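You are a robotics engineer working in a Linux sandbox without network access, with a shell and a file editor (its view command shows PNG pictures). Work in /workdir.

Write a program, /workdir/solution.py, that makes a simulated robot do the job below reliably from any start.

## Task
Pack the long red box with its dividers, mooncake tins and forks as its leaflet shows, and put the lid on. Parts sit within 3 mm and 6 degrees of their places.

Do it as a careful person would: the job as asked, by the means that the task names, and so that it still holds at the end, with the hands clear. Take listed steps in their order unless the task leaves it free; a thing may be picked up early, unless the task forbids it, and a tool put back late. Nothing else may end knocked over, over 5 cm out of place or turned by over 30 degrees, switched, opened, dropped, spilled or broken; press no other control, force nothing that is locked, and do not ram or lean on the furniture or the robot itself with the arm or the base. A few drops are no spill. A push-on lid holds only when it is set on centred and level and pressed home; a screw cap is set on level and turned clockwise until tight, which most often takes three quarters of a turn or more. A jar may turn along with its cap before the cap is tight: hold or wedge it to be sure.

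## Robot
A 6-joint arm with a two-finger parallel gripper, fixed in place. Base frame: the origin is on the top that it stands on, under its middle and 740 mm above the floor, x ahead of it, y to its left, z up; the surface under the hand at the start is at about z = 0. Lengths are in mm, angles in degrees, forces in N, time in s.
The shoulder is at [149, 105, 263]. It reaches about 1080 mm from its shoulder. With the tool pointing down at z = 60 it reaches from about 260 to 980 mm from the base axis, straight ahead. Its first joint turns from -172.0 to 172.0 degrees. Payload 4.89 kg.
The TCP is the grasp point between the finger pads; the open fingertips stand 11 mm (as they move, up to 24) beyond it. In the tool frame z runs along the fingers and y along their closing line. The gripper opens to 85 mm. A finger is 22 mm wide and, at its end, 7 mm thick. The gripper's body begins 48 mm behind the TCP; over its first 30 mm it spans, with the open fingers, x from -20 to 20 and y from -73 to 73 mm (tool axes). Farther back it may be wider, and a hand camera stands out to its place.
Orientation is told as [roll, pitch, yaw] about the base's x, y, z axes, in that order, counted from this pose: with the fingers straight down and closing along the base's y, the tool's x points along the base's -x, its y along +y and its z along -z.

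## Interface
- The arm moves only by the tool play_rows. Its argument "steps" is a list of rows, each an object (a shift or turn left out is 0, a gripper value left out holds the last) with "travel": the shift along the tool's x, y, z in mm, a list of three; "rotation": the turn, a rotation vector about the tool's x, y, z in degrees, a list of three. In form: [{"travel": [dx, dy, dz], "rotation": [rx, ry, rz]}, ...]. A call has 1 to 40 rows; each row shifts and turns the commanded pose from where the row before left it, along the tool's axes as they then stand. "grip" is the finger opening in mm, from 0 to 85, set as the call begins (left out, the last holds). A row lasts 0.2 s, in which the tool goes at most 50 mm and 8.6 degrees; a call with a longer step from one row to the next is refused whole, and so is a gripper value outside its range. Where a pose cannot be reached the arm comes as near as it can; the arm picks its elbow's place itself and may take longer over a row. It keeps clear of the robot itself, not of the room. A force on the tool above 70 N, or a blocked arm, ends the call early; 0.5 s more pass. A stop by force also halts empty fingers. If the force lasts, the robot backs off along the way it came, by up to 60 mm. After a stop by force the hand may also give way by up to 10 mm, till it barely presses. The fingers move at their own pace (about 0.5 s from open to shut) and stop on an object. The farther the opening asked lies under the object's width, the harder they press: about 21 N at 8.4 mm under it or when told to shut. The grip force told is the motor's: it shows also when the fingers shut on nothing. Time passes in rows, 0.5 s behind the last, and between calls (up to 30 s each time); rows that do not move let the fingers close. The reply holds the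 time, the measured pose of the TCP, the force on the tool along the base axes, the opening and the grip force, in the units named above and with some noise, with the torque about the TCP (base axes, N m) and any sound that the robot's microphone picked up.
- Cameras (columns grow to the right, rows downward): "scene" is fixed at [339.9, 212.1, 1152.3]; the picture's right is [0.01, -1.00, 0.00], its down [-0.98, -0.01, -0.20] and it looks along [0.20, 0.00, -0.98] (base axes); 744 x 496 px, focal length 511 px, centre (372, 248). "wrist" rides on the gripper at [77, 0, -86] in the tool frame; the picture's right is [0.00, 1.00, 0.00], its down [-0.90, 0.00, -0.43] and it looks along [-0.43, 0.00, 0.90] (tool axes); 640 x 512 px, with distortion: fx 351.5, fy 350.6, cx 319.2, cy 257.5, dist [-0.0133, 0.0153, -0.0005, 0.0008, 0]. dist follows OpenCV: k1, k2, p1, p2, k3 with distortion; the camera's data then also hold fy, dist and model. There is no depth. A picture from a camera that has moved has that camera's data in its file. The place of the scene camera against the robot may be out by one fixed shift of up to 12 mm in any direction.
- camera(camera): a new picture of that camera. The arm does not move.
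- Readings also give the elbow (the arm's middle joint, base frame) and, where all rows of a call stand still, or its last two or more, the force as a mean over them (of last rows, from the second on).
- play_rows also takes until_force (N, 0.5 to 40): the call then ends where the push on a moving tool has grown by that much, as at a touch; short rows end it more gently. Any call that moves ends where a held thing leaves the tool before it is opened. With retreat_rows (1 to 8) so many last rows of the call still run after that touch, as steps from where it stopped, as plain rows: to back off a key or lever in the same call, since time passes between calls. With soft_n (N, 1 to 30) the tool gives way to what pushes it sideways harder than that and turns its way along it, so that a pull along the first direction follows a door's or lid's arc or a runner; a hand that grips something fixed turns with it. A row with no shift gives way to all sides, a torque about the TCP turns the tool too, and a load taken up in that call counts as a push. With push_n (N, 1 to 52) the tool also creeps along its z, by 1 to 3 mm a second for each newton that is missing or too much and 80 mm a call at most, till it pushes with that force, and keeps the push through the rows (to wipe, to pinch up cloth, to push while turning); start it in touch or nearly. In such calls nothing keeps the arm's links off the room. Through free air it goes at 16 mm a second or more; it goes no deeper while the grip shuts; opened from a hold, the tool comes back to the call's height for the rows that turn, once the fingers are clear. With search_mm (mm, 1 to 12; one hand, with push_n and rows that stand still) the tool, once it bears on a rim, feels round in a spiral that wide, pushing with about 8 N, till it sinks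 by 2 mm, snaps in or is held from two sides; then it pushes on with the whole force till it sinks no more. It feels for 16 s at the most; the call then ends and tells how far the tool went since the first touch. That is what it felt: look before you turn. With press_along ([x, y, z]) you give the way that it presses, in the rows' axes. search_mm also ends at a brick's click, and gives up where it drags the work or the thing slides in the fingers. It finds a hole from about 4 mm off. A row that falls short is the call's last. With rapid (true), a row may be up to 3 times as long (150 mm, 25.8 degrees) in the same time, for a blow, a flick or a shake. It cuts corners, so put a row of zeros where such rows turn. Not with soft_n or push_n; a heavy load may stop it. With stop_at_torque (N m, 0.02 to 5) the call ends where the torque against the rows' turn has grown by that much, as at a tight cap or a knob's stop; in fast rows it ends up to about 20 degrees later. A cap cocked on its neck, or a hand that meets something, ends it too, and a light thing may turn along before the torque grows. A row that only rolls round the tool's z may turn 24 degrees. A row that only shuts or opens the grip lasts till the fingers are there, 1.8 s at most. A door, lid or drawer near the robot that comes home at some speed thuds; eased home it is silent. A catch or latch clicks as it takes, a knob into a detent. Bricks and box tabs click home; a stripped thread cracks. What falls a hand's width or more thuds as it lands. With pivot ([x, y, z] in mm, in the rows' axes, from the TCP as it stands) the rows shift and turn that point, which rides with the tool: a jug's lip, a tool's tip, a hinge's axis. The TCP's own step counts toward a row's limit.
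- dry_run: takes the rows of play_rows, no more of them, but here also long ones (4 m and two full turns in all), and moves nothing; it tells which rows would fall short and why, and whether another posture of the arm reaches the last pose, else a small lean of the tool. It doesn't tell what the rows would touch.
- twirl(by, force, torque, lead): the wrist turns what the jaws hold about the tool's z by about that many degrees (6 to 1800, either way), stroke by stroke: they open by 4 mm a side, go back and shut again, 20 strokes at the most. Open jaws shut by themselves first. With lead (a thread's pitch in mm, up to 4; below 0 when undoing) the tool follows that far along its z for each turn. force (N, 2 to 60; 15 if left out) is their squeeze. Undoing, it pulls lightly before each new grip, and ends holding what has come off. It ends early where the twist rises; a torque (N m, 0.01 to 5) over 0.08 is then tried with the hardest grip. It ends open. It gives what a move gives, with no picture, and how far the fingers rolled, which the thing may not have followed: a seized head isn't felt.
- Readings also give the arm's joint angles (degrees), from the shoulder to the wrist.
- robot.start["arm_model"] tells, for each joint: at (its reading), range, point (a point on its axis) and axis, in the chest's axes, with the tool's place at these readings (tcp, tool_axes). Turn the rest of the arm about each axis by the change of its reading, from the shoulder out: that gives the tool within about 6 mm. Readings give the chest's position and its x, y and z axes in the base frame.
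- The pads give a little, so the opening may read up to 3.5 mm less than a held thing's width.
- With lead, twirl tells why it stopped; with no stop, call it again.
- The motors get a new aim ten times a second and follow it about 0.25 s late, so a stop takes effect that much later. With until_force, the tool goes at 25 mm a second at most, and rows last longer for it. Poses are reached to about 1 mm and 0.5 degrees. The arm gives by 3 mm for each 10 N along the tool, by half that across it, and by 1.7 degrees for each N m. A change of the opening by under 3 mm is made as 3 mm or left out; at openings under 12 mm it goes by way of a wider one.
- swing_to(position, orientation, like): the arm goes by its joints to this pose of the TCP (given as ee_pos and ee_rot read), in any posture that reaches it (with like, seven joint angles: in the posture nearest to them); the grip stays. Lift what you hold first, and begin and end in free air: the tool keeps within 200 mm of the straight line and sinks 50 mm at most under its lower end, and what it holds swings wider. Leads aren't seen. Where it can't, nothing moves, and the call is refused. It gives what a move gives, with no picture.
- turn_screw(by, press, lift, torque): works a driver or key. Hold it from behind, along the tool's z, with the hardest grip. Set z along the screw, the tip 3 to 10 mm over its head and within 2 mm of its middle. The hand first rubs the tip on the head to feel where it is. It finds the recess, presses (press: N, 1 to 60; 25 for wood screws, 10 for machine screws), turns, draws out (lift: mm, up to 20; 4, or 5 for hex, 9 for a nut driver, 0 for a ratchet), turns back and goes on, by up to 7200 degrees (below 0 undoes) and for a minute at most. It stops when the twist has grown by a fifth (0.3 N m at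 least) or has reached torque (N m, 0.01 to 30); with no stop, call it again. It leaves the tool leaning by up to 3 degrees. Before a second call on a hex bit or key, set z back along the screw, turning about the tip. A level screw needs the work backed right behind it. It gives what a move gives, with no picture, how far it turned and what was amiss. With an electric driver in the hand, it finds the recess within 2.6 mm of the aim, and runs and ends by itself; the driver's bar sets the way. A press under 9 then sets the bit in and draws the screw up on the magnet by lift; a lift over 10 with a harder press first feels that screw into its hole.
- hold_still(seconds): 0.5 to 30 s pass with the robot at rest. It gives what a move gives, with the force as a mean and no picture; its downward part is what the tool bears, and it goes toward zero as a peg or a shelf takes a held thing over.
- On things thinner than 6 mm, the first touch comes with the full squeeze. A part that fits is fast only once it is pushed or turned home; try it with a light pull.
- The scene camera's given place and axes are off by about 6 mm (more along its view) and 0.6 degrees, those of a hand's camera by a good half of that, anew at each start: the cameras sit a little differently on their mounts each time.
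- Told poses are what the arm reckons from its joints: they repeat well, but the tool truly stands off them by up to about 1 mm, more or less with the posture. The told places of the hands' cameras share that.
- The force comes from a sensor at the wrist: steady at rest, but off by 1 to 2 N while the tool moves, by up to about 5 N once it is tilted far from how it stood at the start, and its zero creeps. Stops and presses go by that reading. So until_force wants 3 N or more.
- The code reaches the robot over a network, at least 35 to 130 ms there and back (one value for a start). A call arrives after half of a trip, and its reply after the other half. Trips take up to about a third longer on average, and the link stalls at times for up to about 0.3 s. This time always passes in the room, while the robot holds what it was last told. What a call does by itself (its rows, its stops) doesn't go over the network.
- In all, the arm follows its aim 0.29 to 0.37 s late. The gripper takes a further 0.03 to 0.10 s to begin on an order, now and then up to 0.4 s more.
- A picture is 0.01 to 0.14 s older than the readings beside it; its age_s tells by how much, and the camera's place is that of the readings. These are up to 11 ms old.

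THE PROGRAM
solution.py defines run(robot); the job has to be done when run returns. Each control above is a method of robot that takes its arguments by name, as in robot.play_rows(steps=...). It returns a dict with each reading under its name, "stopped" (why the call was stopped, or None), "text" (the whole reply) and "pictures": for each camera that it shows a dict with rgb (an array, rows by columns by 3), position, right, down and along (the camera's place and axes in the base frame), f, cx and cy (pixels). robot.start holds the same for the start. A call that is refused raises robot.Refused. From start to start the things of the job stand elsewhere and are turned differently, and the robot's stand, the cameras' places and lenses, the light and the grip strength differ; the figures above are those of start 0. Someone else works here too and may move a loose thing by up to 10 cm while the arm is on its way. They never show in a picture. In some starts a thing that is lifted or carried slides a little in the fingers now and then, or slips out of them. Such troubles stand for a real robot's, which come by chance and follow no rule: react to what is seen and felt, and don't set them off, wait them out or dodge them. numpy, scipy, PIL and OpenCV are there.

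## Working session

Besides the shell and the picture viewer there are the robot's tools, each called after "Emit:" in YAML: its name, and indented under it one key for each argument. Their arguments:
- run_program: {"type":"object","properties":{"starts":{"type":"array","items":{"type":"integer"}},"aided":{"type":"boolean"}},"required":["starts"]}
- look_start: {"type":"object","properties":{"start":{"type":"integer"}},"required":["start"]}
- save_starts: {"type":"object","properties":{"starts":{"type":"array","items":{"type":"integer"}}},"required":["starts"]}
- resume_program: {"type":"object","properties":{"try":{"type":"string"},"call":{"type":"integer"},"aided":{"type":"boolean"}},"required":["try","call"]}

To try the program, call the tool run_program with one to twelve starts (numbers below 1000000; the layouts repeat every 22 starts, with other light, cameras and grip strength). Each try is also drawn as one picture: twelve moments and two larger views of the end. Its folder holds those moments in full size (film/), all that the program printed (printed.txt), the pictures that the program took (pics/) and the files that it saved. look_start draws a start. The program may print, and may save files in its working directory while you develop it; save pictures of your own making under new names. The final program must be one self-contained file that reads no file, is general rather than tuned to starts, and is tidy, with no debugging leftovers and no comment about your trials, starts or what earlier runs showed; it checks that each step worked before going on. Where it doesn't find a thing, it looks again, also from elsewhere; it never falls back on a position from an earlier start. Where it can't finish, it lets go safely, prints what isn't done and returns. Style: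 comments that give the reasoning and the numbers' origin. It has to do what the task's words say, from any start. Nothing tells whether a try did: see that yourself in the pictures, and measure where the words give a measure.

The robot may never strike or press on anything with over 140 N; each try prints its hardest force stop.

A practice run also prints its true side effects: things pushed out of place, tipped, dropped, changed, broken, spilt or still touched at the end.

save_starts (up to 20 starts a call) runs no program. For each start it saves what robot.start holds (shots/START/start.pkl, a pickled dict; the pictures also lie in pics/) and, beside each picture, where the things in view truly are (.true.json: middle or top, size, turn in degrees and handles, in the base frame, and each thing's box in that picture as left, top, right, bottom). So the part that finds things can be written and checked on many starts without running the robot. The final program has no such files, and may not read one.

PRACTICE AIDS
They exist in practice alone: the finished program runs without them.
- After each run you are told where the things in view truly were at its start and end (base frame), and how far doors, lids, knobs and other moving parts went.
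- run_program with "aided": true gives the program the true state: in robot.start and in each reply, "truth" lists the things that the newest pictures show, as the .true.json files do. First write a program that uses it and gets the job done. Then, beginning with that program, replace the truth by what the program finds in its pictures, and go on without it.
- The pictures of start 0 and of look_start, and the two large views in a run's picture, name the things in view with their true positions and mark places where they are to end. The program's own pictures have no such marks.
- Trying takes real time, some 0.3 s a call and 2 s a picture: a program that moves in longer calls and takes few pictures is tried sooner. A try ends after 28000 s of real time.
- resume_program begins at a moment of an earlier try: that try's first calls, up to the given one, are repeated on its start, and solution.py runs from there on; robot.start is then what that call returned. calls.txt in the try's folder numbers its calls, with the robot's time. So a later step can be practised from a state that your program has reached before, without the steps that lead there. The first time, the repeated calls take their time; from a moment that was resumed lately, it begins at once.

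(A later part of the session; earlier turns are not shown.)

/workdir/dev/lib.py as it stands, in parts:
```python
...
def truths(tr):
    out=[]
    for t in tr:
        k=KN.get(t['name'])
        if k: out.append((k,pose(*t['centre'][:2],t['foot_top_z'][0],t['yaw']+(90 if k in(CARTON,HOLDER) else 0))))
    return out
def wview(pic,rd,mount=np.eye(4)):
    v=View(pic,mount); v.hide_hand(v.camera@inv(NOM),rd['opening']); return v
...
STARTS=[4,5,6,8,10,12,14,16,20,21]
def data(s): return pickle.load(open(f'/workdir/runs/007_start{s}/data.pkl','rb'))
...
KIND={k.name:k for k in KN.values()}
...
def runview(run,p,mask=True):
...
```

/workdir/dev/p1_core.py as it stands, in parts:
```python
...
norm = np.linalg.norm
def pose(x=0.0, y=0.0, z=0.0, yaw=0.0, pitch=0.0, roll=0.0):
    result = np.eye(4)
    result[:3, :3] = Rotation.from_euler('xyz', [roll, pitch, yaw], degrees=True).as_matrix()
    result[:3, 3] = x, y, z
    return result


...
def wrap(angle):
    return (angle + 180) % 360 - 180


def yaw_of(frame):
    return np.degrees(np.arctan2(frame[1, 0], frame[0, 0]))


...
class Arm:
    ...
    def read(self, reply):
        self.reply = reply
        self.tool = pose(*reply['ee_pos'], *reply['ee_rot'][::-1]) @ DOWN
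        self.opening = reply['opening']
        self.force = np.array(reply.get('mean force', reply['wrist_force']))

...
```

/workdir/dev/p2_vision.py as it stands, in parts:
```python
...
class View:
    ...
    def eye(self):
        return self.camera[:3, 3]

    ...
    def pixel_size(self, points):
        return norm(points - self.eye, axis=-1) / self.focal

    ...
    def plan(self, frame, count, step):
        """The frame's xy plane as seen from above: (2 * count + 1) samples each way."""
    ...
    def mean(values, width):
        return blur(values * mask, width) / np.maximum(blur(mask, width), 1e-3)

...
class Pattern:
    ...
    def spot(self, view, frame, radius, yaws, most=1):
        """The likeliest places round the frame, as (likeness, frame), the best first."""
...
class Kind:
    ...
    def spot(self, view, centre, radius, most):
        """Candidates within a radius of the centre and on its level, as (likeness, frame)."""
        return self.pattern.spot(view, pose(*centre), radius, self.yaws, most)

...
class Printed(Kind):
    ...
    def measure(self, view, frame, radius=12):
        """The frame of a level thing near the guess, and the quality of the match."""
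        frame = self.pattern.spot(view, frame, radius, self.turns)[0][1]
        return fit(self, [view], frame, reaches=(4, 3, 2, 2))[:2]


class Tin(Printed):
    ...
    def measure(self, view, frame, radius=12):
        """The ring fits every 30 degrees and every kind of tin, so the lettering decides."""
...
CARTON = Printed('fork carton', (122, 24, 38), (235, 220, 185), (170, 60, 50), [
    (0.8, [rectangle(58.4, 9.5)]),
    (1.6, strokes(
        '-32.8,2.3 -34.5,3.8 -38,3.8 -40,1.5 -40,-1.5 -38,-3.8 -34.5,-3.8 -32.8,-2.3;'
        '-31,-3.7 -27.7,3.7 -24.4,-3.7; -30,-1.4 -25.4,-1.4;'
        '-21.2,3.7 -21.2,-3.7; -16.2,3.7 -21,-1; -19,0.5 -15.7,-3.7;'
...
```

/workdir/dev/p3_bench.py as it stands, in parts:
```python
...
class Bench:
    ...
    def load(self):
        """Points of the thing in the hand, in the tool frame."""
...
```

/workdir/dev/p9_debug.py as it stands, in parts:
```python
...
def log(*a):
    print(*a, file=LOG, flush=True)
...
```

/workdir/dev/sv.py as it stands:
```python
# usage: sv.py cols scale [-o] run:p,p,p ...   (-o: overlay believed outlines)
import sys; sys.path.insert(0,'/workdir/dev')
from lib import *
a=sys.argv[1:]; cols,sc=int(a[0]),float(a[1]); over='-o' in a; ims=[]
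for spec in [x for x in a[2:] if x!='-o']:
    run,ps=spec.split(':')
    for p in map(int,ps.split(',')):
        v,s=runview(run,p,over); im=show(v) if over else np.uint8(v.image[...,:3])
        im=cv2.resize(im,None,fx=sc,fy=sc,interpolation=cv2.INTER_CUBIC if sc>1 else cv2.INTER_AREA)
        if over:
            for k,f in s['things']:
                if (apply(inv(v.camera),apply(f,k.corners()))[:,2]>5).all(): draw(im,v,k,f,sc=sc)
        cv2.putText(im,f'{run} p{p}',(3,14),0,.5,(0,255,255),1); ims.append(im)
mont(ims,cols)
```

```bash
cd /workdir/runs; sed -n '/^pack.*carton/,$p' 013_start0/log.txt | cut -c1-170 | head -16; echo; sed -n '/^pack.*carton/,$p' 013_start1/log.txt | cut -c1-190; echo;  sed -n '/^pack.*short/,$p' 013_start3/log.txt | cut -c1-150 | head -40
```

```text
pack #378 t=675.0 cpu=77 fork carton mount [ 1.8  1.3  4.8  0.2  0.1 -0.3]
locate #378 t=675.0 cpu=77 fork carton at [ 82.9 171.1  -0. ] yaw 40.5
  #380 camera wrist p89
  #382 camera wrist p90
  #384 camera wrist p91
  #386 camera wrist p92
  TROUBLE in locate: the fork carton is not where it was
recover #386 t=689.6 cpu=79 open 85.3 at [135.6 185.2 334.4]
locate #388 t=692.5 cpu=79 fork carton at [ 82.9 171.1  -0. ] yaw 40.5
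  TROUBLE in locate: there is no place to look from
recover #388 t=692.5 cpu=81 open 85.3 at [135.6 185.1 334.3]
locate #390 t=697.8 cpu=81 fork carton at [ 82.9 171.1  -0. ] yaw 40.5
  TROUBLE in locate: there is no place to look from
recover #390 t=697.8 cpu=84 open 85.3 at [135.6 185.1 334.3]
locate #392 t=702.8 cpu=84 fork carton at [ 82.9 171.1  -0. ] yaw 40.5
  TROUBLE in locate: there is no place to look from

pack #368 t=685.7 cpu=61 fork carton mount [ 1.2 -2.  -2.8  0.2  0.2  0.2]
locate #368 t=685.7 cpu=61 fork carton at [404.1 126.1   0. ] yaw -55.8
  #370 camera wrist p84
take #370 t=688.2 cpu=61 fork carton at [404.2 126.4   0. ] yaw -55.8 hold [-0.   0.  49.1] yaw 0 lean 0
  #373 camera wrist p85
    fit[confirm] fork carton q=0.93 d=[ 0.4 -0.3  0.  -0.  -0.  -0.1] sd=[0. 0. 0. 0. 0. 0.]
put #380 t=707.0 cpu=61 open 23.2 grip 8.8
  #382 camera wrist p86
    fit[in_hand] fork carton q=0.90 d=[ 1.2 -3.  -0.2 -4.1 -1.   0.1] sd=[0.  0.  0.  0.1 0.  0. ]
    fit[confirm] box q=0.98 d=[-0.1 -0.5 -0.  -0.  -0.   0. ] sd=[0.1 0.1 0.  0.  0.  0. ]
  put ended 0.7
locate #390 t=727.0 cpu=61 fork carton at [574.6 239.1   6. ] yaw 44.9
  #393 camera wrist p87
    fit[confirm] box q=0.99 d=[-0.2 -0.  -0.  -0.   0.  -0. ] sd=[0.  0.1 0.  0.  0.  0. ]
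    fit[is_placed] fork carton q=0.94 d=[ 0.3 -2.3 -0.1 -3.2 -0.3  0. ] sd=[0.  0.1 0.  0.3 0.  0. ]
pack #393 t=730.3 cpu=61 lid mount [ 1.2 -2.  -2.8  0.2  0.2  0.2]
locate #393 t=730.3 cpu=61 lid at [672.   43.1  -0. ] yaw -134.3
  #395 camera wrist p88
take #395 t=734.2 cpu=62 lid at [670.9  42.8   0. ] yaw -134.2 hold [-0.  -0.  68.9] yaw 75 lean 0
  #398 camera wrist p89
    fit[confirm] lid q=0.93 d=[ 0.3  0.4  0.   0.   0.  -0. ] sd=[0. 0. 0. 0. 0. 0.]
put #402 t=747.0 cpu=62 open 27.6 grip 37.6
  #404 camera wrist p90
    fit[in_hand] lid q=0.93 d=[ 0.2 -0.3  1.2  0.1 -0.5 -0.1] sd=[0. 0. 0. 0. 0. 0.]
    fit[confirm] box q=0.98 d=[ 0.   0.4 -0.   0.   0.   0. ] sd=[4. 0. 0. 0. 0. 0.]
  #410 play_rows t=763.7 pos=[484.0, 331.1, 80.6] open=27.6 F=[0.1, 0.6, 0.7] stopped=stopped in row 19: FORCE heard=None []
  #411 play_rows t=765.0 pos=[484.0, 331.1, 80.6] open=27.6 F=[-0.3, 0.3, 1.3] stopped=stopped in row 4: FORCE heard=None []
  TROUBLE in put: a move ended early: out of reach
recover #415 t=773.5 cpu=62 open 45.2 at [484.2 330.4 112.6]
locate #417 t=776.4 cpu=62 lid at [483.8 330.7  12. ] yaw -45.1
  #420 camera wrist p91
    fit[confirm] box q=0.00 d=[-0.  0.  0.  0.  0. -0.] sd=[4. 4. 0. 0. 0. 2.]
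    fit[is_placed] lid q=0.96 d=[ 0.  -0.3  0.3 -0.5 -0.   0. ] sd=[0. 0. 0. 0. 0. 0.]
end cpu=63

pack #105 t=197.9 cpu=65 short divider mount [ 1.7 -4.2  5.2 -0.2  0.2 -0. ]
locate #105 t=197.9 cpu=65 short divider at [365.3  -6.9   5. ] yaw -43.1
  #107 camera wrist p48
    fit[confirm] short divider q=0.84 d=[-0.6  0.4 -0.   0.  -0.   0.1] sd=[0.1 0.  0.  0.  0.  0.1]
take #107 t=200.7 cpu=66 short divider at [365.2  -6.3   5. ] yaw -43.0 hold [17.   0.  35.4] yaw 0 lean 0
  #110 camera wrist p49
    fit[confirm] short divider q=0.75 d=[ 0.8  0.2 -0.   0.   0.   0. ] sd=[0.1 0.  0.  0.  0.  0. ]
put #117 t=219.8 cpu=66 open 2.8 grip 35.7
  #119 camera wrist p50
    fit[in_hand] short divider q=0.86 d=[-1.5  0.1  0.  -0.   0.   0. ] sd=[0.  0.1 0.  0.  0.  0.1]
    fit[confirm] box q=0.52 d=[ 0.1 -0.1 -0.  -0.   0.  -0. ] sd=[0.  0.1 0.  0.  0.  0. ]
locate #119 t=225.8 cpu=66 box at [569.2 191.7  -0. ] yaw -135.0
  #121 camera wrist p51
    fit[confirm] box q=0.98 d=[ 0.2  0.2 -0.  -0.  -0.  -0. ] sd=[0.1 0.  0.  0.  0.  0. ]
  TROUBLE in put: the box was not where it had been
recover #121 t=227.7 cpu=66 open 2.8 at [563.8 198.4 193. ]
put #122 t=229.2 cpu=66 open 2.8 grip 35.5
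  #124 camera wrist p52
    fit[in_hand] short divider q=0.84 d=[-2.1 -0.   0.  -0.   0.  -0. ] sd=[0.  0.1 0.  0.  0.  0.1]
    fit[confirm] box q=0.47 d=[ 0.  0. -0. -0.  0.  0.] sd=[0.  0.1 0.  0.  0.  0. ]
locate #124 t=230.9 cpu=66 box at [569.3 191.5  -0. ] yaw -135.1
  #126 camera wrist p53
    fit[confirm] box q=0.94 d=[-0.1  0.1 -0.  -0.  -0.   0. ] sd=[0.1 0.  0.  0.  0.  0. ]
  TROUBLE in put: the box was not where it had been
recover #126 t=232.9 cpu=66 open 2.8 at [563.5 199.5 193.4]
put #127 t=234.7 cpu=66 open 2.8 grip 36.0
  #129 camera wrist p54
    fit[in_hand] short divider q=0.86 d=[-0.8 -0.   0.  -0.   0.  -0. ] sd=[0.  0.1 0.  0.  0.  0.1]
    fit[confirm] box q=0.53 d=[ 0.1 -0.4 -0.  -0.   0.  -0. ] sd=[0.  0.1 0.  0.  0.  0. ]
locate #129 t=236.4 cpu=67 box at [569.4 191.4  -0. ] yaw -135.1
  #131 camera wrist p55
    fit[confirm] box q=0.91 d=[-0.1 -0.3 -0.  -0.  -0.   0. ] sd=[0.1 0.  0.  0.  0.  0. ]
  TROUBLE in put: the box was not where it had been
recover #131 t=238.4 cpu=67 open 2.8 at [564.  198.1 192.1]
put #132 t=239.8 cpu=67 open 2.8 grip 35.6
  #134 camera wrist p56
    fit[in_hand] short divider q=0.86 d=[-0.2 -0.   0.  -0.   0.  -0. ] sd=[0.  0.1 0.  0.  0.  0.1]
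    fit[confirm] box q=0.50 d=[ 0.3  0.3 -0.  -0.   0.   0. ] sd=[0.  0.1 0.  0.  0.  0. ]
locate #134 t=241.6 cpu=67 box at [569.2 191.7  -0. ] yaw -135.0
  #136 camera wrist p57
```

```bash
cd /workdir/dev; python sv.py 3 0.8 -o 013_start3:50,52,54 013_start1:85,86,87,90,91 013_start0:89; sed -n '408,420p' ../runs/013_start1/calls.txt; grep -n "in_hand" ../runs/013_start[0-3]/log.txt | cut -c9-130 | awk '{$2="";print}' | sed 's/sd=.*//' | head -70
```

```text
408 757.8 s play_rows
409 759.1 s play_rows
410 763.7 s play_rows
411 765.0 s play_rows
412 767.5 s play_rows
413 768.9 s play_rows
414 771.3 s play_rows
415 773.5 s play_rows
416 775.0 s play_rows
417 776.4 s play_rows
418 778.3 s play_rows
419 779.9 s play_rows
420 780.1 s camera
013_start0/log.txt:64:  long divider q=1.00 d=[-0. 0.4 0. -0. -0. 0. ] 
013_start0/log.txt:83:  short divider q=0.75 d=[ 0.6 -0.4 0. 0. 0. -0.1] 
013_start0/log.txt:102:  short divider q=1.00 d=[ 0.6 -0.3 0. 0. -0. -0. ] 
013_start0/log.txt:121:  short divider q=1.00 d=[ 0.3 -0.7 0. 0. 0. -0. ] 
013_start0/log.txt:139:  gold tin q=0.79 d=[ 0.2 0.6 0.4 0.2 -0. 0.6] 
013_start0/log.txt:155:  gold tin q=0.87 d=[ 0.1 1. 0.2 0.6 0.3 -0.1] 
013_start0/log.txt:171:  red tin q=0.78 d=[-0.1 0.4 -0.6 -0.3 0.3 0.4] 
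013_start0/log.txt:186:  red tin q=0.77 d=[-0.1 0.2 -0.9 -0.1 0.6 0.2] 
013_start0/log.txt:201:  blue tin q=0.82 d=[ 0. 0.3 -0.8 0.2 0.3 0.1] 
013_start0/log.txt:216:  blue tin q=0.94 d=[ 0.6 -0.4 -0.4 0.2 0.1 0.2] 
013_start0/log.txt:231:  green tin q=0.95 d=[ 0.4 -0.5 -0.2 -0.2 -0.1 -0.2] 
013_start0/log.txt:246:  green tin q=0.96 d=[1. 0.9 0.1 0.1 0.1 0.4] 
013_start1/log.txt:57:  long divider q=0.81 d=[0. 0.1 0. 0. 0. 0.1] 
013_start1/log.txt:76:  short divider q=0.97 d=[ 0.3 -0. -0. -0. 0. 0.1] 
013_start1/log.txt:95:  short divider q=0.97 d=[-0.3 -0.4 -0. 0. 0. 0. ] 
013_start1/log.txt:114:  short divider q=0.75 d=[-0.9 -0.4 -0. 0. 0. 0.1] 
013_start1/log.txt:133:  gold tin q=0.95 d=[ 0.9 1. 0.3 0.4 -0.3 0.7] 
013_start1/log.txt:148:  gold tin q=0.96 d=[0.1 1.3 0.3 0.1 0. 0.3] 
013_start1/log.txt:163:  red tin q=0.97 d=[ 0.7 0.3 -0.1 -0.4 0.2 0.3] 
013_start1/log.txt:178:  red tin q=0.84 d=[ 0.1 1.2 -0.4 0.6 0. -0.7] 
013_start1/log.txt:193:  blue tin q=0.94 d=[ 0.4 1. -0.1 -0.2 0.1 -0.2] 
013_start1/log.txt:208:  blue tin q=0.94 d=[-0.1 1. 0.2 -0.3 -0. -0.3] 
013_start1/log.txt:223:  green tin q=0.95 d=[ 0.8 0.6 0.1 -0.3 0.1 -0.1] 
013_start1/log.txt:238:  green tin q=0.90 d=[ 0.1 0.9 0.1 0.1 0. -0.4] 
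013_start1/log.txt:253:  fork carton q=0.90 d=[ 1.2 -3. -0.2 -4.1 -1. 0.1] 
013_start1/log.txt:268:  lid q=0.93 d=[ 0.2 -0.3 1.2 0.1 -0.5 -0.1] 
013_start2/log.txt:47:  long divider q=0.83 d=[ 1. 0.4 0. -0. -0. 0.3] 
013_start2/log.txt:66:  short divider q=0.96 d=[-0.1 0.2 -0. 0. 0. 0.3] 
013_start2/log.txt:85:  short divider q=0.96 d=[-0.6 0. -0. 0. 0. 0.3] 
013_start2/log.txt:104:  short divider q=1.00 d=[ 0.5 0. -0. 0. 0. 0.2] 
013_start2/log.txt:122:  gold tin q=0.90 d=[-0.2 0.2 -0.2 -0.3 0.1 -0.1] 
013_start2/log.txt:137:  gold tin q=0.95 d=[-0.7 -1.1 -0.4 -0. 0.1 0.1] 
013_start2/log.txt:152:  red tin q=0.97 d=[-0.7 -0.8 -0.4 0.3 0.1 -0.6] 
013_start2/log.txt:167:  red tin q=0.97 d=[-0.1 -0.1 0.2 0.1 0. 0.1] 
013_start2/log.txt:182:  blue tin q=0.94 d=[-0.9 -0.1 0.1 0.4 0.4 -0.6] 
013_start2/log.txt:197:  blue tin q=0.94 d=[ 0.4 0. -1. 0.4 -0.2 0.3] 
013_start2/log.txt:212:  green tin q=0.96 d=[ 0.6 0.5 -0.9 0.1 -0.1 0.3] 
013_start2/log.txt:227:  green tin q=0.96 d=[-0.3 -1.4 -0.5 -0.5 -0.1 -0.4] 
013_start2/log.txt:242:  fork carton q=0.91 d=[-0.7 -0.2 -0.1 -0.3 -0.3 0.1] 
013_start2/log.txt:257:  lid q=0.91 d=[0. 0.4 1.1 0.2 0.1 0.1] 
013_start3/log.txt:68:  long divider q=0.77 d=[ 0.4 0.9 0. -0. 0. 0. ] 
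013_start3/log.txt:87:  short divider q=0.86 d=[-1.5 0.1 0. -0. 0. 0. ] 
013_start3/log.txt:96:  short divider q=0.84 d=[-2.1 -0. 0. -0. 0. -0. ] 
013_start3/log.txt:105:  short divider q=0.86 d=[-0.8 -0. 0. -0. 0. -0. ] 
013_start3/log.txt:114:  short divider q=0.86 d=[-0.2 -0. 0. -0. 0. -0. ] 
013_start3/log.txt:123:  short divider q=0.81 d=[-0.2 -0. 0. -0. 0. -0. ] 
013_start3/log.txt:134:  short divider q=0.82 d=[ 0.7 0.1 0. -0. 0. -0.1] 
013_start3/log.txt:143:  short divider q=0.82 d=[-0. 0.1 0. -0. 0. 0. ] 
013_start3/log.txt:152:  short divider q=0.82 d=[-0.1 -0.4 0. 0. 0. 0. ] 
```

View /tmp/m.png

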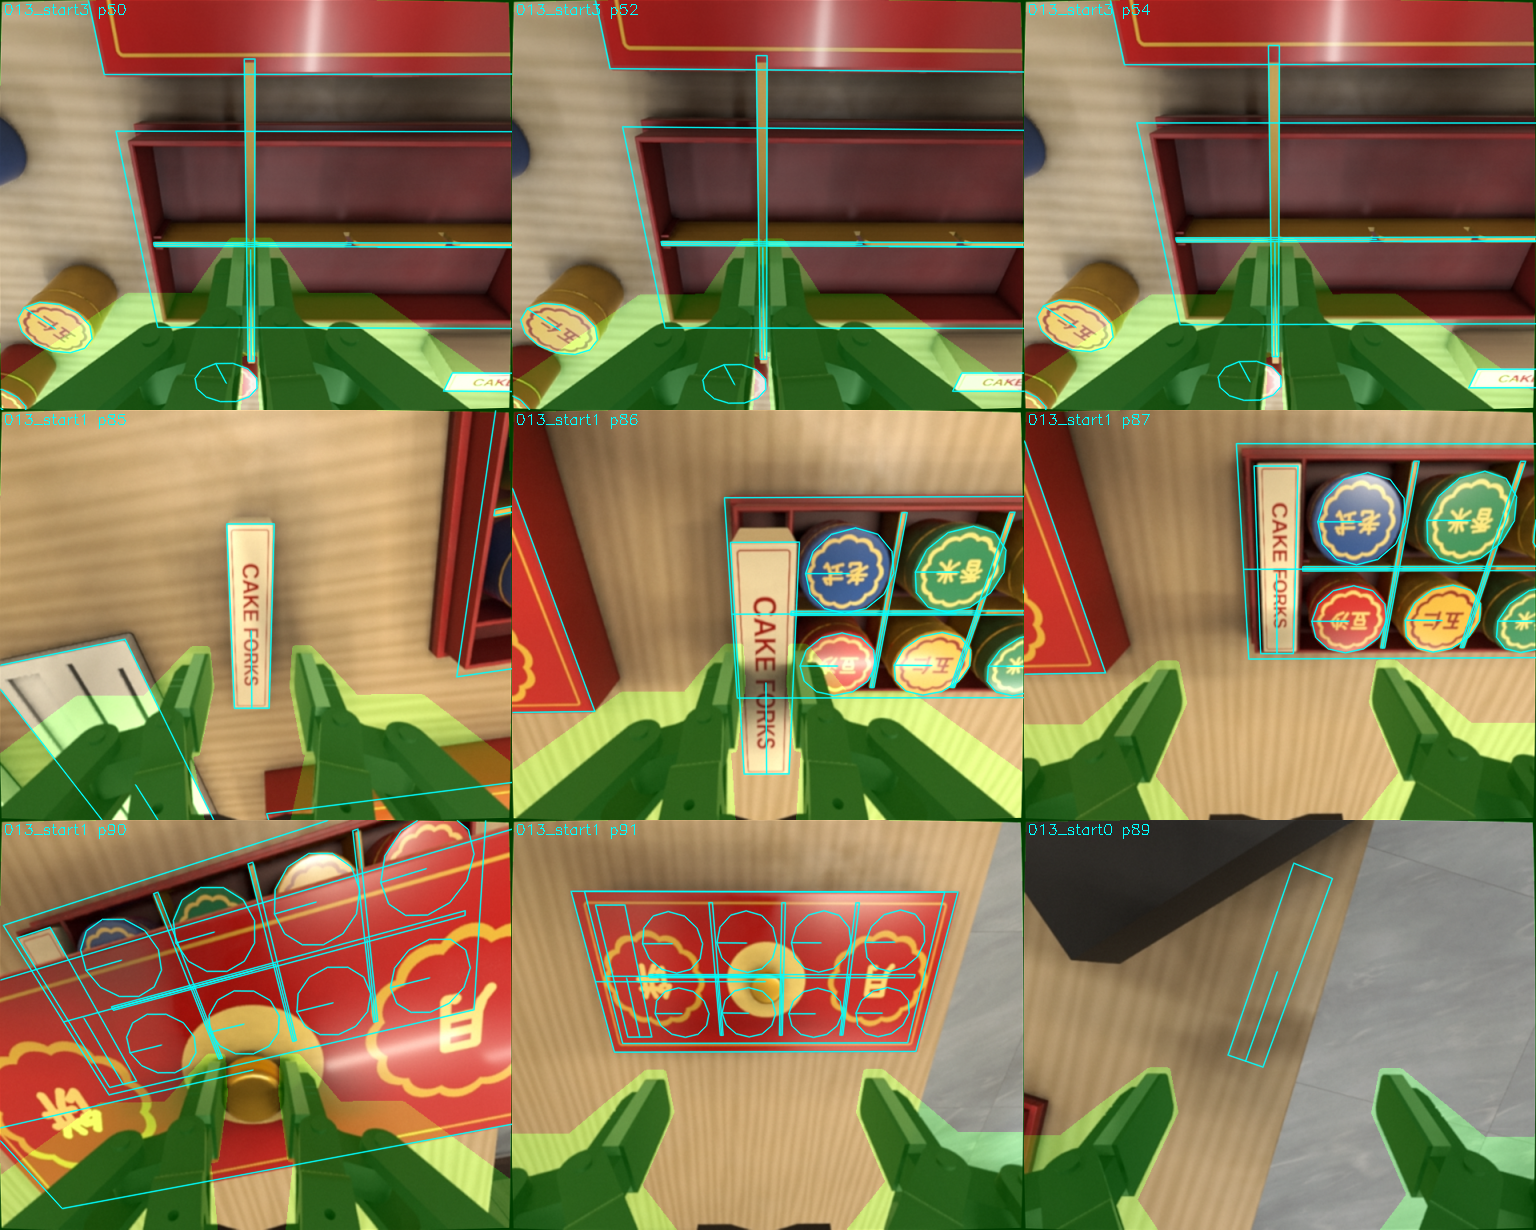

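```bash
cd /workdir/dev; cat > t4.py <<'E'
from lib import *
import re
rows=[]
def truth_of(s): return truths(json.load(open(f'/workdir/shots/{s}/pics/000_scene.true.json')))
def test(v,T,tag):
    c=v.eye-v.camera[:3,2]*v.eye[2]/v.camera[2,2]
    if norm(c-v.eye)>900: return
    for l,f in CARTON.spot(v,(*c[:2],0),420,3):
        g,q=CARTON.measure(v,f)
        t=[f for k,f in T if k is CARTON][0]; e=norm(g[:2,3]-t[:2,3])
        rgb,seen=v.plan(g@pose(z=38),(25,3),2); col=np.median(rgb[seen],0) if seen.any() else np.zeros(3)
        if q>.5: rows.append((e<15,round(l,2),round(q,2),round(seen.mean(),2),col.round(),tag,round(wrap(yaw_of(g)-yaw_of(t))),round(v.pixel_size(g[:3,3]),1)))
for s in range(4):
    run=f'013_start{s}'; T=[(KIND[n],f) for n,f in pickle.load(open(f'/workdir/runs/{run}/views.pkl','rb'))[-1]['things']]
    if s==0: T=[(CARTON,pose(355,-6,0,6))]
    else: T=[(KIND[n],f) for n,f in pickle.load(open(glob.glob(f'/workdir/runs/{run}/state*.pkl')[0],'rb'))['things']]; T=[(CARTON,{1:pose(403,126,0,-56),2:pose(287,-125,9,-52),3:pose(377,182,0,225)}[s])]
    txt=open(f'/workdir/runs/{run}/log.txt').read().split('calibrate')[0]
    for p in list(map(int,re.findall(r'camera wrist p(\d+)',txt)))[::2]:
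        test(runview(run,p)[0],T,f'{run}:{p}')
for s in STARTS:
    d=data(s); T=truths(d['start']['truth']+[t for sh in d['shots'] for t in sh['truth']])
    for sh in d['shots'][:5]: test(wview(sh['pic'],sh['reading']),T,f'{s}{sh["name"]}')
for r in sorted(rows,key=lambda r:(r[0],r[2])): print(*r)
E
python t4.py
cat > /workdir/solution.py <<'E'
def run(robot):
    def show(tag,r): print(tag,r['ee_pos'],r.get('mean force'),r['wrist_force'],r['opening'],(r['stopped'] or '')[:40],{k:r[k] for k in r if 'hear' in k or 'sound' in k})
    still=[{'travel':[0,0,0]}]*4
    show('start',robot.play_rows(steps=still))
    for f in (15,30,40):
        show(f'press{f}',robot.play_rows(steps=[{'travel':[0,0,2]}]*12,until_force=f))
        show('rest',robot.play_rows(steps=still))
        for k in range(2): show('pull',robot.play_rows(steps=[{'travel':[0,0,-2]}]*2+still))
        r=robot.camera(camera='scene')
        show('back',robot.play_rows(steps=[{'travel':[0,0,2]}]*4+still,until_force=6))
    show('lift',robot.play_rows(steps=[{'travel':[0,0,-4]}]*6+still))
E
```

```text
False 0.52 0.5 1.0 [202. 168. 127.] 013_start2:11 94 1.6
False 0.51 0.5 1.0 [183. 155. 118.] 8o_hold -108 2.0
False 0.44 0.51 1.0 [161. 136.  96.] 013_start0:1 30 1.7
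False 0.42 0.51 1.0 [182.  87.  59.] 013_start0:31 -58 1.7
False 0.38 0.51 1.0 [173. 144.  94.] 013_start1:6 -85 1.6
False 0.49 0.51 1.0 [169. 137.  90.] 013_start1:19 98 1.7
False 0.51 0.51 1.0 [185. 153. 116.] 013_start2:9 -87 1.7
False 0.51 0.51 1.0 [155. 128.  98.] 013_start2:9 94 1.5
False 0.53 0.51 1.0 [184. 158. 129.] 6o_box -98 1.4
False 0.49 0.51 0.99 [224. 196. 158.] 8o_lid -108 2.0
False 0.5 0.52 1.0 [193. 158. 108.] 013_start1:19 -83 1.9
False 0.51 0.52 1.0 [182. 150. 112.] 013_start2:15 -87 2.1
False 0.51 0.52 1.0 [184. 151. 112.] 013_start2:17 -87 2.1
False 0.38 0.52 1.0 [172. 153. 121.] 013_start3:17 -5 1.5
False 0.55 0.52 1.0 [184. 164. 128.] 013_start3:30 -3 2.1
False 0.49 0.52 1.0 [173. 139.  98.] 5o_hold -98 2.1
False 0.47 0.52 1.0 [203. 127. 105.] 8o_lid 77 1.6
False 0.55 0.52 1.0 [254. 217. 164.] 12o_t0 97 1.8
False 0.48 0.52 1.0 [213. 179. 140.] 20o_lid -94 2.0
False 0.5 0.53 1.0 [191. 160. 115.] 013_start0:22 36 1.7
False 0.48 0.53 1.0 [172. 144. 100.] 013_start0:31 36 2.2
False 0.54 0.53 1.0 [209. 174. 125.] 013_start1:21 -82 1.8
False 0.48 0.53 1.0 [195. 159. 106.] 013_start1:27 -82 2.3
False 0.48 0.53 1.0 [202. 165. 110.] 013_start1:27 -82 2.4
False 0.48 0.53 1.0 [182. 148.  98.] 013_start1:27 -83 2.0
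False 0.51 0.53 1.0 [154. 124.  88.] 013_start2:15 -86 2.0
False 0.4 0.53 1.0 [153.  83.  64.] 013_start3:3 94 1.7
False 0.5 0.53 1.0 [202. 166. 130.] 4o_hold 92 2.0
False 0.49 0.53 1.0 [201. 169. 137.] 4o_t1 92 1.5
False 0.54 0.53 1.0 [199. 167. 123.] 6o_lid -98 2.1
False 0.55 0.53 1.0 [193. 161. 120.] 6o_box -97 2.0
False 0.54 0.53 1.0 [201. 168. 127.] 6o_box -97 2.0
False 0.51 0.53 1.0 [197. 172. 139.] 8o_t1 -109 1.6
False 0.47 0.53 1.0 [148. 119.  83.] 10o_hold 55 1.7
False 0.48 0.53 1.0 [200. 163. 120.] 20o_hold 85 1.8
False 0.52 0.53 1.0 [197. 163. 121.] 20o_box -95 1.7
False 0.53 0.54 1.0 [155. 128.  89.] 013_start0:6 -144 1.5
False 0.49 0.54 1.0 [179. 151. 107.] 013_start0:9 36 1.7
False 0.54 0.54 1.0 [198. 165. 124.] 013_start2:1 -86 2.1
False 0.53 0.54 1.0 [166. 138. 104.] 013_start2:6 -86 1.4
False 0.53 0.54 1.0 [213. 181. 143.] 013_start2:6 -86 1.7
False 0.56 0.54 1.0 [180. 162. 128.] 013_start3:1 -3 2.0
False 0.51 0.54 1.0 [170. 150. 113.] 013_start3:9 176 1.9
False 0.55 0.54 1.0 [202. 181. 146.] 013_start3:17 177 2.0
False 0.51 0.54 1.0 [184. 164. 128.] 013_start3:32 -3 2.0
False 0.55 0.54 1.0 [191. 169. 130.] 013_start3:34 -4 2.1
False 0.48 0.54 1.0 [180. 146. 108.] 4o_lid 97 2.2
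False 0.5 0.54 1.0 [189. 158. 127.] 4o_t0 92 1.4
False 0.53 0.54 1.0 [207. 173. 130.] 6o_lid 82 1.8
False 0.51 0.54 1.0 [201. 164. 114.] 12o_lid -83 1.6
False 0.55 0.54 1.0 [153. 123.  84.] 14o_lid 92 2.2
False 0.55 0.54 1.0 [170. 138.  96.] 14o_box 91 2.1
False 0.5 0.54 1.0 [204. 164. 120.] 16o_hold -101 1.7
False 0.48 0.54 1.0 [184. 151. 108.] 20o_hold 85 1.6
False 0.53 0.54 1.0 [202. 171. 127.] 21o_hold 81 1.6
False 0.54 0.55 1.0 [198. 168. 122.] 013_start0:17 36 1.5
False 0.53 0.55 1.0 [228. 196. 149.] 013_start0:17 35 1.7
False 0.53 0.55 1.0 [225. 193. 146.] 013_start0:19 35 1.6
False 0.54 0.55 1.0 [221. 185. 133.] 013_start1:6 98 1.8
False 0.5 0.55 1.0 [170. 140.  95.] 013_start1:9 -82 1.5
False 0.5 0.55 1.0 [183. 149. 101.] 013_start1:11 97 1.5
False 0.49 0.55 1.0 [202. 164. 111.] 013_start1:11 97 1.5
False 0.54 0.55 1.0 [215. 185. 149.] 013_start2:3 94 1.6
False 0.55 0.55 1.0 [227. 205. 170.] 013_start3:6 -3 1.7
False 0.54 0.55 1.0 [191. 170. 134.] 013_start3:9 -3 1.7
False 0.54 0.55 1.0 [215. 195. 160.] 013_start3:22 177 1.9
False 0.53 0.55 1.0 [169. 150. 115.] 013_start3:27 178 1.8
False 0.53 0.55 1.0 [201. 180. 145.] 013_start3:30 177 1.9
False 0.53 0.55 1.0 [229. 189. 151.] 4o_box -87 1.8
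False 0.5 0.55 1.0 [205. 170. 137.] 4o_t0 -86 1.6
False 0.5 0.55 1.0 [197. 160. 115.] 5o_t0 82 1.5
False 0.52 0.55 1.0 [153. 124.  86.] 14o_hold 92 1.8
False 0.5 0.55 1.0 [180. 146. 103.] 20o_lid 87 2.3
False 0.5 0.55 1.0 [180. 146. 103.] 20o_lid 87 2.3
False 0.51 0.55 1.0 [196. 162. 121.] 20o_box 85 1.7
False 0.56 0.55 1.0 [201. 170. 125.] 21o_box 79 2.2
False 0.53 0.55 1.0 [203. 175. 135.] 21o_t1 -100 1.8
False 0.45 0.55 1.0 [75. 28. 23.] 21o_t1 158 1.8
False 0.5 0.56 1.0 [183. 153. 108.] 013_start0:11 36 1.6
False 0.49 0.56 1.0 [165. 138.  95.] 013_start0:11 35 2.0
False 0.54 0.56 1.0 [198. 166. 118.] 013_start0:27 35 1.6
False 0.53 0.56 1.0 [198. 166. 118.] 013_start0:27 35 1.6
False 0.53 0.56 1.0 [194. 159. 111.] 013_start1:3 97 1.6
False 0.54 0.56 1.0 [201. 167. 118.] 013_start1:6 -82 1.5
False 0.5 0.56 1.0 [155. 125.  83.] 013_start1:9 98 1.7
False 0.51 0.56 1.0 [172. 139.  92.] 013_start1:11 98 1.7
False 0.56 0.56 1.0 [213. 174. 119.] 013_start1:17 97 1.9
False 0.52 0.56 1.0 [198. 165. 115.] 013_start1:23 -83 1.5
False 0.53 0.56 1.0 [224. 190. 153.] 013_start2:13 -86 1.5
False 0.51 0.56 1.0 [184. 151. 112.] 013_start2:17 93 2.1
False 0.57 0.56 1.0 [183. 163. 128.] 013_start3:3 -4 2.1
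False 0.52 0.56 1.0 [207. 189. 158.] 013_start3:11 177 1.4
False 0.56 0.56 1.0 [158. 141. 110.] 013_start3:14 -4 1.4
False 0.56 0.56 1.0 [170. 152. 118.] 013_start3:14 -3 1.5
False 0.53 0.56 1.0 [183. 163. 127.] 013_start3:30 177 2.1
False 0.57 0.56 1.0 [195. 174. 138.] 013_start3:34 177 1.7
False 0.55 0.56 1.0 [187. 166. 127.] 013_start3:34 178 2.2
False 0.5 0.56 1.0 [144. 115.  84.] 4o_hold -86 1.6
False 0.47 0.56 1.0 [193. 157. 126.] 4o_lid 98 1.7
False 0.53 0.56 1.0 [217. 183. 140.] 6o_hold 83 1.7
False 0.55 0.56 1.0 [231. 194. 145.] 12o_box -82 1.6
False 0.54 0.56 1.0 [199. 162. 112.] 12o_t1 -81 1.6
False 0.51 0.56 1.0 [226. 183. 133.] 16o_box -100 2.0
False 0.48 0.56 1.0 [226. 191. 148.] 20o_hold 86 2.0
False 0.52 0.56 1.0 [187. 156. 118.] 20o_t1 -95 1.6
False 0.52 0.56 1.0 [144.  59.  54.] 21o_hold 159 1.5
False 0.53 0.56 1.0 [207. 177. 142.] 21o_lid 80 1.4
False 0.52 0.57 1.0 [157. 130.  90.] 013_start0:6 36 1.5
False 0.55 0.57 1.0 [182. 153. 110.] 013_start0:14 -144 1.5
False 0.53 0.57 1.0 [189. 157. 111.] 013_start0:29 -143 1.6
False 0.5 0.57 1.0 [178. 149. 106.] 013_start0:31 -145 2.0
False 0.57 0.57 1.0 [200. 167. 119.] 013_start1:14 -82 1.5
False 0.53 0.57 1.0 [228. 194. 154.] 013_start2:1 94 1.6
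False 0.55 0.57 1.0 [210. 179. 144.] 013_start2:3 -86 1.5
False 0.54 0.57 1.0 [211. 180. 142.] 013_start2:3 94 1.8
False 0.51 0.57 1.0 [183. 151. 112.] 013_start2:15 -87 2.2
False 0.57 0.57 1.0 [205. 185. 153.] 013_start3:1 -3 1.6
False 0.55 0.57 1.0 [213. 194. 159.] 013_start3:1 177 1.7
False 0.56 0.57 1.0 [192. 172. 137.] 013_start3:6 -3 1.5
False 0.56 0.57 1.0 [226. 204. 168.] 013_start3:6 177 1.7
False 0.56 0.57 1.0 [194. 172. 136.] 013_start3:11 -3 1.7
False 0.56 0.57 1.0 [198. 178. 144.] 013_start3:17 177 1.5
False 0.54 0.57 1.0 [208. 187. 151.] 013_start3:19 -3 1.5
False 0.54 0.57 1.0 [193. 172. 140.] 013_start3:19 -2 1.3
False 0.47 0.57 1.0 [177. 144. 106.] 4o_lid -85 2.2
False 0.52 0.57 1.0 [214. 177. 141.] 4o_t1 -87 1.7
False 0.5 0.57 1.0 [219. 179. 130.] 5o_lid 82 1.8
False 0.53 0.57 1.0 [204. 166. 121.] 5o_t1 82 1.4
False 0.5 0.57 0.95 [225.  93.  75.] 5o_t1 -81 1.7
False 0.56 0.57 1.0 [204. 169. 126.] 6o_hold -98 2.2
False 0.52 0.57 1.0 [161. 133.  96.] 6o_t1 84 1.5
False 0.47 0.57 1.0 [165. 136.  99.] 10o_hold 55 1.5
False 0.47 0.57 1.0 [189. 173. 156.] 10o_lid 61 1.4
False 0.46 0.57 1.0 [185. 153. 112.] 10o_lid 55 2.3
False 0.51 0.57 1.0 [210. 172. 120.] 12o_lid 97 1.8
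False 0.54 0.57 1.0 [212. 172. 119.] 12o_t0 97 1.8
False 0.49 0.57 1.0 [254. 211. 161.] 16o_box -100 1.9
False 0.51 0.57 1.0 [200. 166. 124.] 20o_box 86 1.9
False 0.54 0.57 1.0 [210. 182. 143.] 21o_t0 -101 1.4
False 0.55 0.58 1.0 [206. 175. 132.] 013_start0:1 36 1.7
False 0.49 0.58 1.0 [176. 147. 103.] 013_start0:11 -145 1.7
False 0.54 0.58 1.0 [206. 176. 134.] 013_start0:25 36 1.6
False 0.53 0.58 1.0 [200. 168. 123.] 013_start0:29 35 1.5
False 0.53 0.58 1.0 [205. 167. 116.] 013_start1:1 97 1.6
False 0.51 0.58 1.0 [241. 203. 150.] 013_start1:17 99 1.5
False 0.54 0.58 1.0 [189. 156. 108.] 013_start1:21 98 1.7
False 0.53 0.58 1.0 [212. 176. 124.] 013_start1:23 -82 1.7
False 0.5 0.58 1.0 [158. 129.  87.] 013_start1:25 -82 1.5
False 0.55 0.58 1.0 [229. 196. 158.] 013_start2:1 -86 1.6
False 0.54 0.58 1.0 [216. 187. 152.] 013_start2:6 -87 1.5
False 0.56 0.58 1.0 [221. 200. 165.] 013_start3:3 177 1.7
False 0.54 0.58 1.0 [211. 194. 164.] 013_start3:11 -3 1.4
False 0.55 0.58 1.0 [216. 196. 161.] 013_start3:19 177 1.5
False 0.53 0.58 1.0 [171. 152. 116.] 013_start3:25 177 1.8
False 0.51 0.58 1.0 [205. 169. 134.] 4o_hold -87 2.0
False 0.53 0.58 1.0 [219. 180. 133.] 5o_t0 81 1.5
False 0.53 0.58 1.0 [156. 129.  94.] 6o_lid 83 1.4
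False 0.53 0.58 1.0 [200. 171. 133.] 8o_box -109 1.8
False 0.52 0.58 1.0 [203. 174. 136.] 8o_box 71 2.2
False 0.53 0.58 1.0 [194. 168. 134.] 8o_t0 71 1.5
False 0.5 0.58 1.0 [200. 167. 128.] 10o_box 54 1.8
False 0.5 0.58 1.0 [203. 170. 132.] 10o_t1 55 1.7
False 0.56 0.58 1.0 [229. 192. 144.] 12o_box -82 1.6
False 0.55 0.58 1.0 [213. 173. 119.] 12o_t0 97 1.9
False 0.53 0.58 1.0 [187. 155. 116.] 14o_hold -89 1.5
False 0.52 0.58 1.0 [174. 141.  99.] 14o_lid -89 2.0
False 0.57 0.58 1.0 [211. 176. 133.] 14o_t0 91 1.6
False 0.53 0.58 1.0 [149. 119.  83.] 14o_t1 -89 1.5
False 0.54 0.58 1.0 [213. 181. 134.] 21o_box -101 1.8
False 0.54 0.58 1.0 [232. 199. 154.] 21o_box -101 1.6
False 0.54 0.59 1.0 [211. 179. 135.] 013_start0:3 36 1.6
False 0.52 0.59 1.0 [180. 153. 111.] 013_start0:6 -145 1.4
False 0.5 0.59 1.0 [159. 133.  92.] 013_start0:9 35 2.0
False 0.52 0.59 1.0 [196. 165. 119.] 013_start0:17 36 1.5
False 0.5 0.59 0.99 [189. 159. 114.] 013_start0:22 35 1.7
False 0.54 0.59 1.0 [207. 175. 128.] 013_start0:27 35 1.6
False 0.52 0.59 1.0 [210. 173. 122.] 013_start1:3 -82 1.7
False 0.39 0.59 0.76 [71. 60. 48.] 013_start1:14 12 1.9
False 0.56 0.59 1.0 [205. 171. 129.] 013_start2:13 94 1.5
False 0.54 0.59 1.0 [183. 152. 112.] 013_start2:13 -86 1.6
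False 0.55 0.59 1.0 [213. 193. 162.] 013_start3:22 177 1.5
False 0.54 0.59 1.0 [189. 170. 136.] 013_start3:22 -3 1.7
False 0.58 0.59 1.0 [181. 163. 133.] 013_start3:25 -3 1.4
False 0.52 0.59 1.0 [181. 163. 133.] 013_start3:25 -3 1.4
False 0.55 0.59 1.0 [173. 154. 118.] 013_start3:27 176 1.7
False 0.51 0.59 1.0 [177. 157. 120.] 013_start3:32 -4 2.2
False 0.52 0.59 1.0 [210. 173. 134.] 4o_box -87 1.6
False 0.49 0.59 0.84 [192.  90.  64.] 5o_box -81 1.9
False 0.51 0.59 1.0 [181. 151. 112.] 10o_box -126 1.6
False 0.51 0.59 1.0 [174. 146. 110.] 10o_t0 -126 1.4
False 0.49 0.59 1.0 [199. 169. 133.] 10o_t0 55 1.6
False 0.52 0.59 1.0 [218. 179. 127.] 12o_lid -83 1.6
False 0.55 0.59 1.0 [205. 167. 118.] 12o_t1 97 1.5
False 0.55 0.59 1.0 [221. 182. 132.] 12o_t1 -83 1.6
False 0.52 0.59 1.0 [190. 157. 117.] 14o_hold -89 1.6
False 0.57 0.59 1.0 [176. 143. 100.] 14o_t0 -88 1.7
False 0.51 0.59 1.0 [177. 148. 112.] 14o_t1 93 1.5
False 0.53 0.59 1.0 [249. 206. 162.] 16o_t0 80 1.7
False 0.52 0.59 1.0 [222. 180. 133.] 16o_t0 -100 1.6
False 0.52 0.59 1.0 [208. 172. 133.] 16o_t1 -100 1.5
False 0.52 0.59 1.0 [185. 155. 118.] 20o_t1 -95 1.6
False 0.54 0.59 1.0 [193. 163. 120.] 21o_t0 79 1.7
False 0.53 0.6 1.0 [195. 165. 124.] 013_start0:1 36 1.6
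False 0.53 0.6 0.92 [223. 191. 145.] 013_start0:3 -143 1.6
False 0.52 0.6 1.0 [193. 163. 121.] 013_start0:14 35 1.5
False 0.55 0.6 1.0 [191. 160. 114.] 013_start0:19 35 1.5
False 0.52 0.6 1.0 [191. 160. 114.] 013_start0:19 35 1.5
False 0.5 0.6 1.0 [188. 158. 111.] 013_start0:22 -144 1.7
False 0.5 0.6 1.0 [183. 153. 110.] 013_start0:25 34 2.0
False 0.53 0.6 1.0 [225. 187. 132.] 013_start1:1 98 1.9
False 0.54 0.6 1.0 [168. 137.  92.] 013_start1:14 -83 1.5
False 0.51 0.6 1.0 [182. 151. 105.] 013_start1:25 98 1.7
False 0.5 0.6 1.0 [187. 151. 108.] 5o_t0 81 1.6
False 0.54 0.6 1.0 [194. 162. 122.] 6o_t1 -97 1.6
False 0.5 0.6 1.0 [182. 152. 112.] 8o_lid -107 2.2
False 0.48 0.6 1.0 [177.  78.  53.] 10o_hold 61 1.8
False 0.46 0.6 1.0 [187. 155. 115.] 10o_lid -126 2.2
False 0.52 0.6 1.0 [195. 158. 110.] 12o_hold 97 1.8
False 0.58 0.6 1.0 [197. 163. 119.] 14o_box 91 1.6
False 0.5 0.6 1.0 [195. 157. 112.] 16o_hold 81 1.7
False 0.53 0.6 1.0 [180. 155. 118.] 21o_t1 79 1.6
False 0.53 0.61 1.0 [212. 181. 138.] 013_start0:14 36 1.4
False 0.53 0.61 1.0 [230. 192. 139.] 013_start1:1 97 1.7
False 0.52 0.61 0.99 [235. 196. 141.] 013_start1:17 97 1.6
False 0.51 0.61 1.0 [230. 191. 137.] 013_start1:23 -84 2.0
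False 0.52 0.61 1.0 [181. 149. 113.] 013_start2:17 93 1.8
False 0.4 0.61 0.86 [68. 56. 51.] 013_start3:14 -171 1.9
False 0.55 0.61 1.0 [179. 160. 127.] 013_start3:27 -4 1.8
False 0.52 0.61 0.92 [207. 168. 122.] 5o_lid 82 1.8
False 0.51 0.61 1.0 [196. 169. 135.] 8o_t0 72 1.5
False 0.5 0.61 1.0 [185. 153. 114.] 10o_box -126 1.6
False 0.51 0.61 1.0 [204. 172. 133.] 10o_t1 54 1.7
False 0.52 0.61 1.0 [206. 171. 128.] 12o_hold 99 1.5
False 0.53 0.61 1.0 [225. 182. 132.] 16o_box 79 2.0
False 0.52 0.61 1.0 [182. 150. 109.] 20o_t0 -95 1.6
False 0.54 0.61 1.0 [219. 186. 142.] 21o_hold -100 1.7
False 0.52 0.62 1.0 [213. 182. 140.] 013_start0:3 36 1.5
False 0.53 0.62 0.99 [214. 182. 137.] 013_start0:29 35 1.7
False 0.42 0.62 1.0 [234. 217. 186.] 013_start1:9 -76 1.9
False 0.51 0.62 1.0 [226. 185. 140.] 5o_t1 -97 1.6
False 0.5 0.62 1.0 [180. 151. 115.] 10o_t0 54 1.4
False 0.52 0.62 1.0 [192. 161. 125.] 10o_t1 -126 1.6
False 0.53 0.62 1.0 [178. 148. 109.] 14o_t1 -88 1.9
False 0.52 0.62 1.0 [217. 182. 144.] 20o_t0 86 2.1
False 0.53 0.62 1.0 [216. 184. 136.] 21o_lid 79 1.8
False 0.49 0.63 0.98 [180. 150. 107.] 013_start0:9 -145 1.8
False 0.53 0.63 1.0 [221. 185. 133.] 013_start1:3 97 1.7
False 0.53 0.63 1.0 [225. 185. 145.] 4o_box 94 2.2
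False 0.49 0.63 1.0 [194. 157. 114.] 5o_hold -97 1.8
False 0.55 0.63 1.0 [153. 123.  84.] 14o_lid -89 2.2
False 0.55 0.64 0.98 [233. 199. 153.] 21o_lid -100 1.6
False 0.54 0.64 1.0 [222. 192. 153.] 21o_t0 79 1.4
False 0.47 0.65 0.86 [242. 198. 153.] 16o_lid 81 1.7
False 0.43 0.66 0.82 [92. 32. 25.] 6o_t1 3 1.6
False 0.47 0.66 1.0 [224. 212. 199.] 16o_lid -13 2.1
False 0.5 0.67 0.91 [230. 187. 136.] 5o_lid -98 1.6
False 0.48 0.69 0.91 [185. 149. 108.] 16o_lid 81 1.7
True 0.5 0.83 1.0 [251. 228. 206.] 5o_hold 0 1.4
True 0.54 0.85 1.0 [249. 227. 203.] 013_start2:11 0 1.4
True 0.59 0.86 1.0 [248. 219. 200.] 013_start2:9 0 1.5
True 0.57 0.86 1.0 [241. 212. 173.] 12o_hold 0 1.4
True 0.58 0.89 1.0 [224. 200. 176.] 8o_hold 0 1.4
True 0.52 0.91 1.0 [250. 224. 193.] 5o_box -1 1.7
True 0.5 0.92 1.0 [239. 200. 162.] 013_start0:25 -1 1.7
True 0.52 0.92 1.0 [253. 236. 223.] 013_start3:9 0 1.5
True 0.55 0.92 1.0 [252. 224. 203.] 6o_hold 1 1.5
True 0.48 0.93 0.66 [249. 219. 179.] 12o_box 0 1.5
True 0.53 0.95 1.0 [251. 228. 192.] 16o_hold -1 1.5
True 0.54 0.98 1.0 [254. 230. 188.] 013_start1:19 0 1.6
```

Emit:
resume_program:
  try: "013_start1"
  call: 411

```text
start 1: the program ran to its end; ended at 800 s after 20 calls; force stops 0; side effects: moon lid is still touched; picture: runs/014_start1/film.png
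truly, at the start (base frame, mm): long red box middle [483.0, 330.0, 17.0], turned -45.0 degrees; long gold divider middle [441.0, -54.0, 18.0], turned -43.0 degrees; short gold divider middle [362.0, -28.0, 18.0], turned -43.0 degrees; short gold divider middle [472.0, -131.0, 18.0], turned -43.0 degrees; short gold divider middle [448.0, -156.0, 18.0], turned -43.0 degrees; fork carton middle [403.0, 126.0, 19.0], turned -146.0 degrees; red mooncake tin middle [789.0, 286.0, 21.0], turned 142.0 degrees; red mooncake tin middle [726.0, 358.0, 21.0], turned -27.0 degrees; gold mooncake tin middle [922.0, 472.0, 21.0], turned 49.0 degrees; gold mooncake tin middle [809.0, 189.0, 21.0], turned 115.0 degrees; green mooncake tin middle [977.0, 132.0, 21.0], turned 136.0 degrees; green mooncake tin middle [1035.0, 284.0, 21.0], turned -74.0 degrees; blue mooncake tin middle [635.0, 448.0, 21.0], turned 77.0 degrees; blue mooncake tin middle [787.0, 451.0, 21.0], turned 30.0 degrees; long red lid middle [669.0, 43.0, 32.0], turned -134.0 degrees; gift set leaflet middle [792.0, -135.0, 133.0], turned -132.0 degrees
truly, at the end (base frame, mm): long red box middle [483.0, 330.0, 17.0], turned -45.0 degrees; long red lid middle [482.0, 330.0, 68.0], turned -45.0 degrees; divider holder middle [412.0, -85.0, 7.0], turned -133.0 degrees
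start [484.1, 331.0, 81.0] [0.33, 0.25, 0.61] [0.0, 0.2, 0.5] 27.6  {}
press15 [484.1, 331.0, 81.0] None [0.3, 0.4, 1.3] 27.6 stopped in row 5: the force on the tool  {}
rest [484.1, 331.0, 81.0] [0.43, 0.24, 0.72] [0.3, 0.2, 0.0] 27.6  {}
pull [483.9, 331.1, 84.6] [-0.29, 0.4, -1.17] [-0.3, 0.7, -1.3] 27.6  {}
pull [484.0, 331.2, 88.7] [-0.48, 0.42, -1.93] [-0.5, 0.8, -1.8] 27.6  {}
back [483.8, 331.1, 80.8] [-0.63, -0.03, 0.31] [-0.9, -0.3, 1.0] 27.6  {}
press30 [484.0, 331.2, 80.7] None [-0.2, -0.3, 0.8] 27.6 stopped in row 8: the force on the tool  {}
rest [483.9, 331.2, 80.7] [-0.49, 0.01, 0.72] [-0.6, -0.1, 0.6] 27.6  {}
pull [483.9, 331.4, 84.6] [-0.13, 0.05, -2.28] [0.0, 0.0, -2.8] 27.6  {}
pull [483.7, 331.3, 88.4] [-0.14, 0.35, -1.46] [0.0, 0.6, -1.3] 27.6  {}
back [483.9, 331.5, 81.0] [-0.24, -0.14, -0.98] [-0.1, 0.2, -0.2] 27.6  {}
press40 [484.3, 331.6, 80.1] None [0.3, 0.5, -1.0] 27.6 stopped in row 9: the force on the tool  {}
rest [484.2, 331.6, 80.3] [0.04, 0.19, -1.62] [-0.2, 0.3, -1.7] 27.6  {}
pull [484.2, 331.2, 83.6] [0.51, 0.32, -1.62] [0.4, 0.7, -1.8] 27.6  {}
pull [484.1, 331.2, 88.0] [-0.27, 0.21, -1.59] [-0.2, 0.3, -1.6] 27.6  {}
back [484.1, 331.2, 80.5] [0.33, 0.25, -0.77] [0.0, 0.1, -0.5] 27.6  {}
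lift [483.8, 331.2, 104.1] [-0.57, 0.0, -2.01] [-0.7, -0.3, -2.1] 27.6  {}
```

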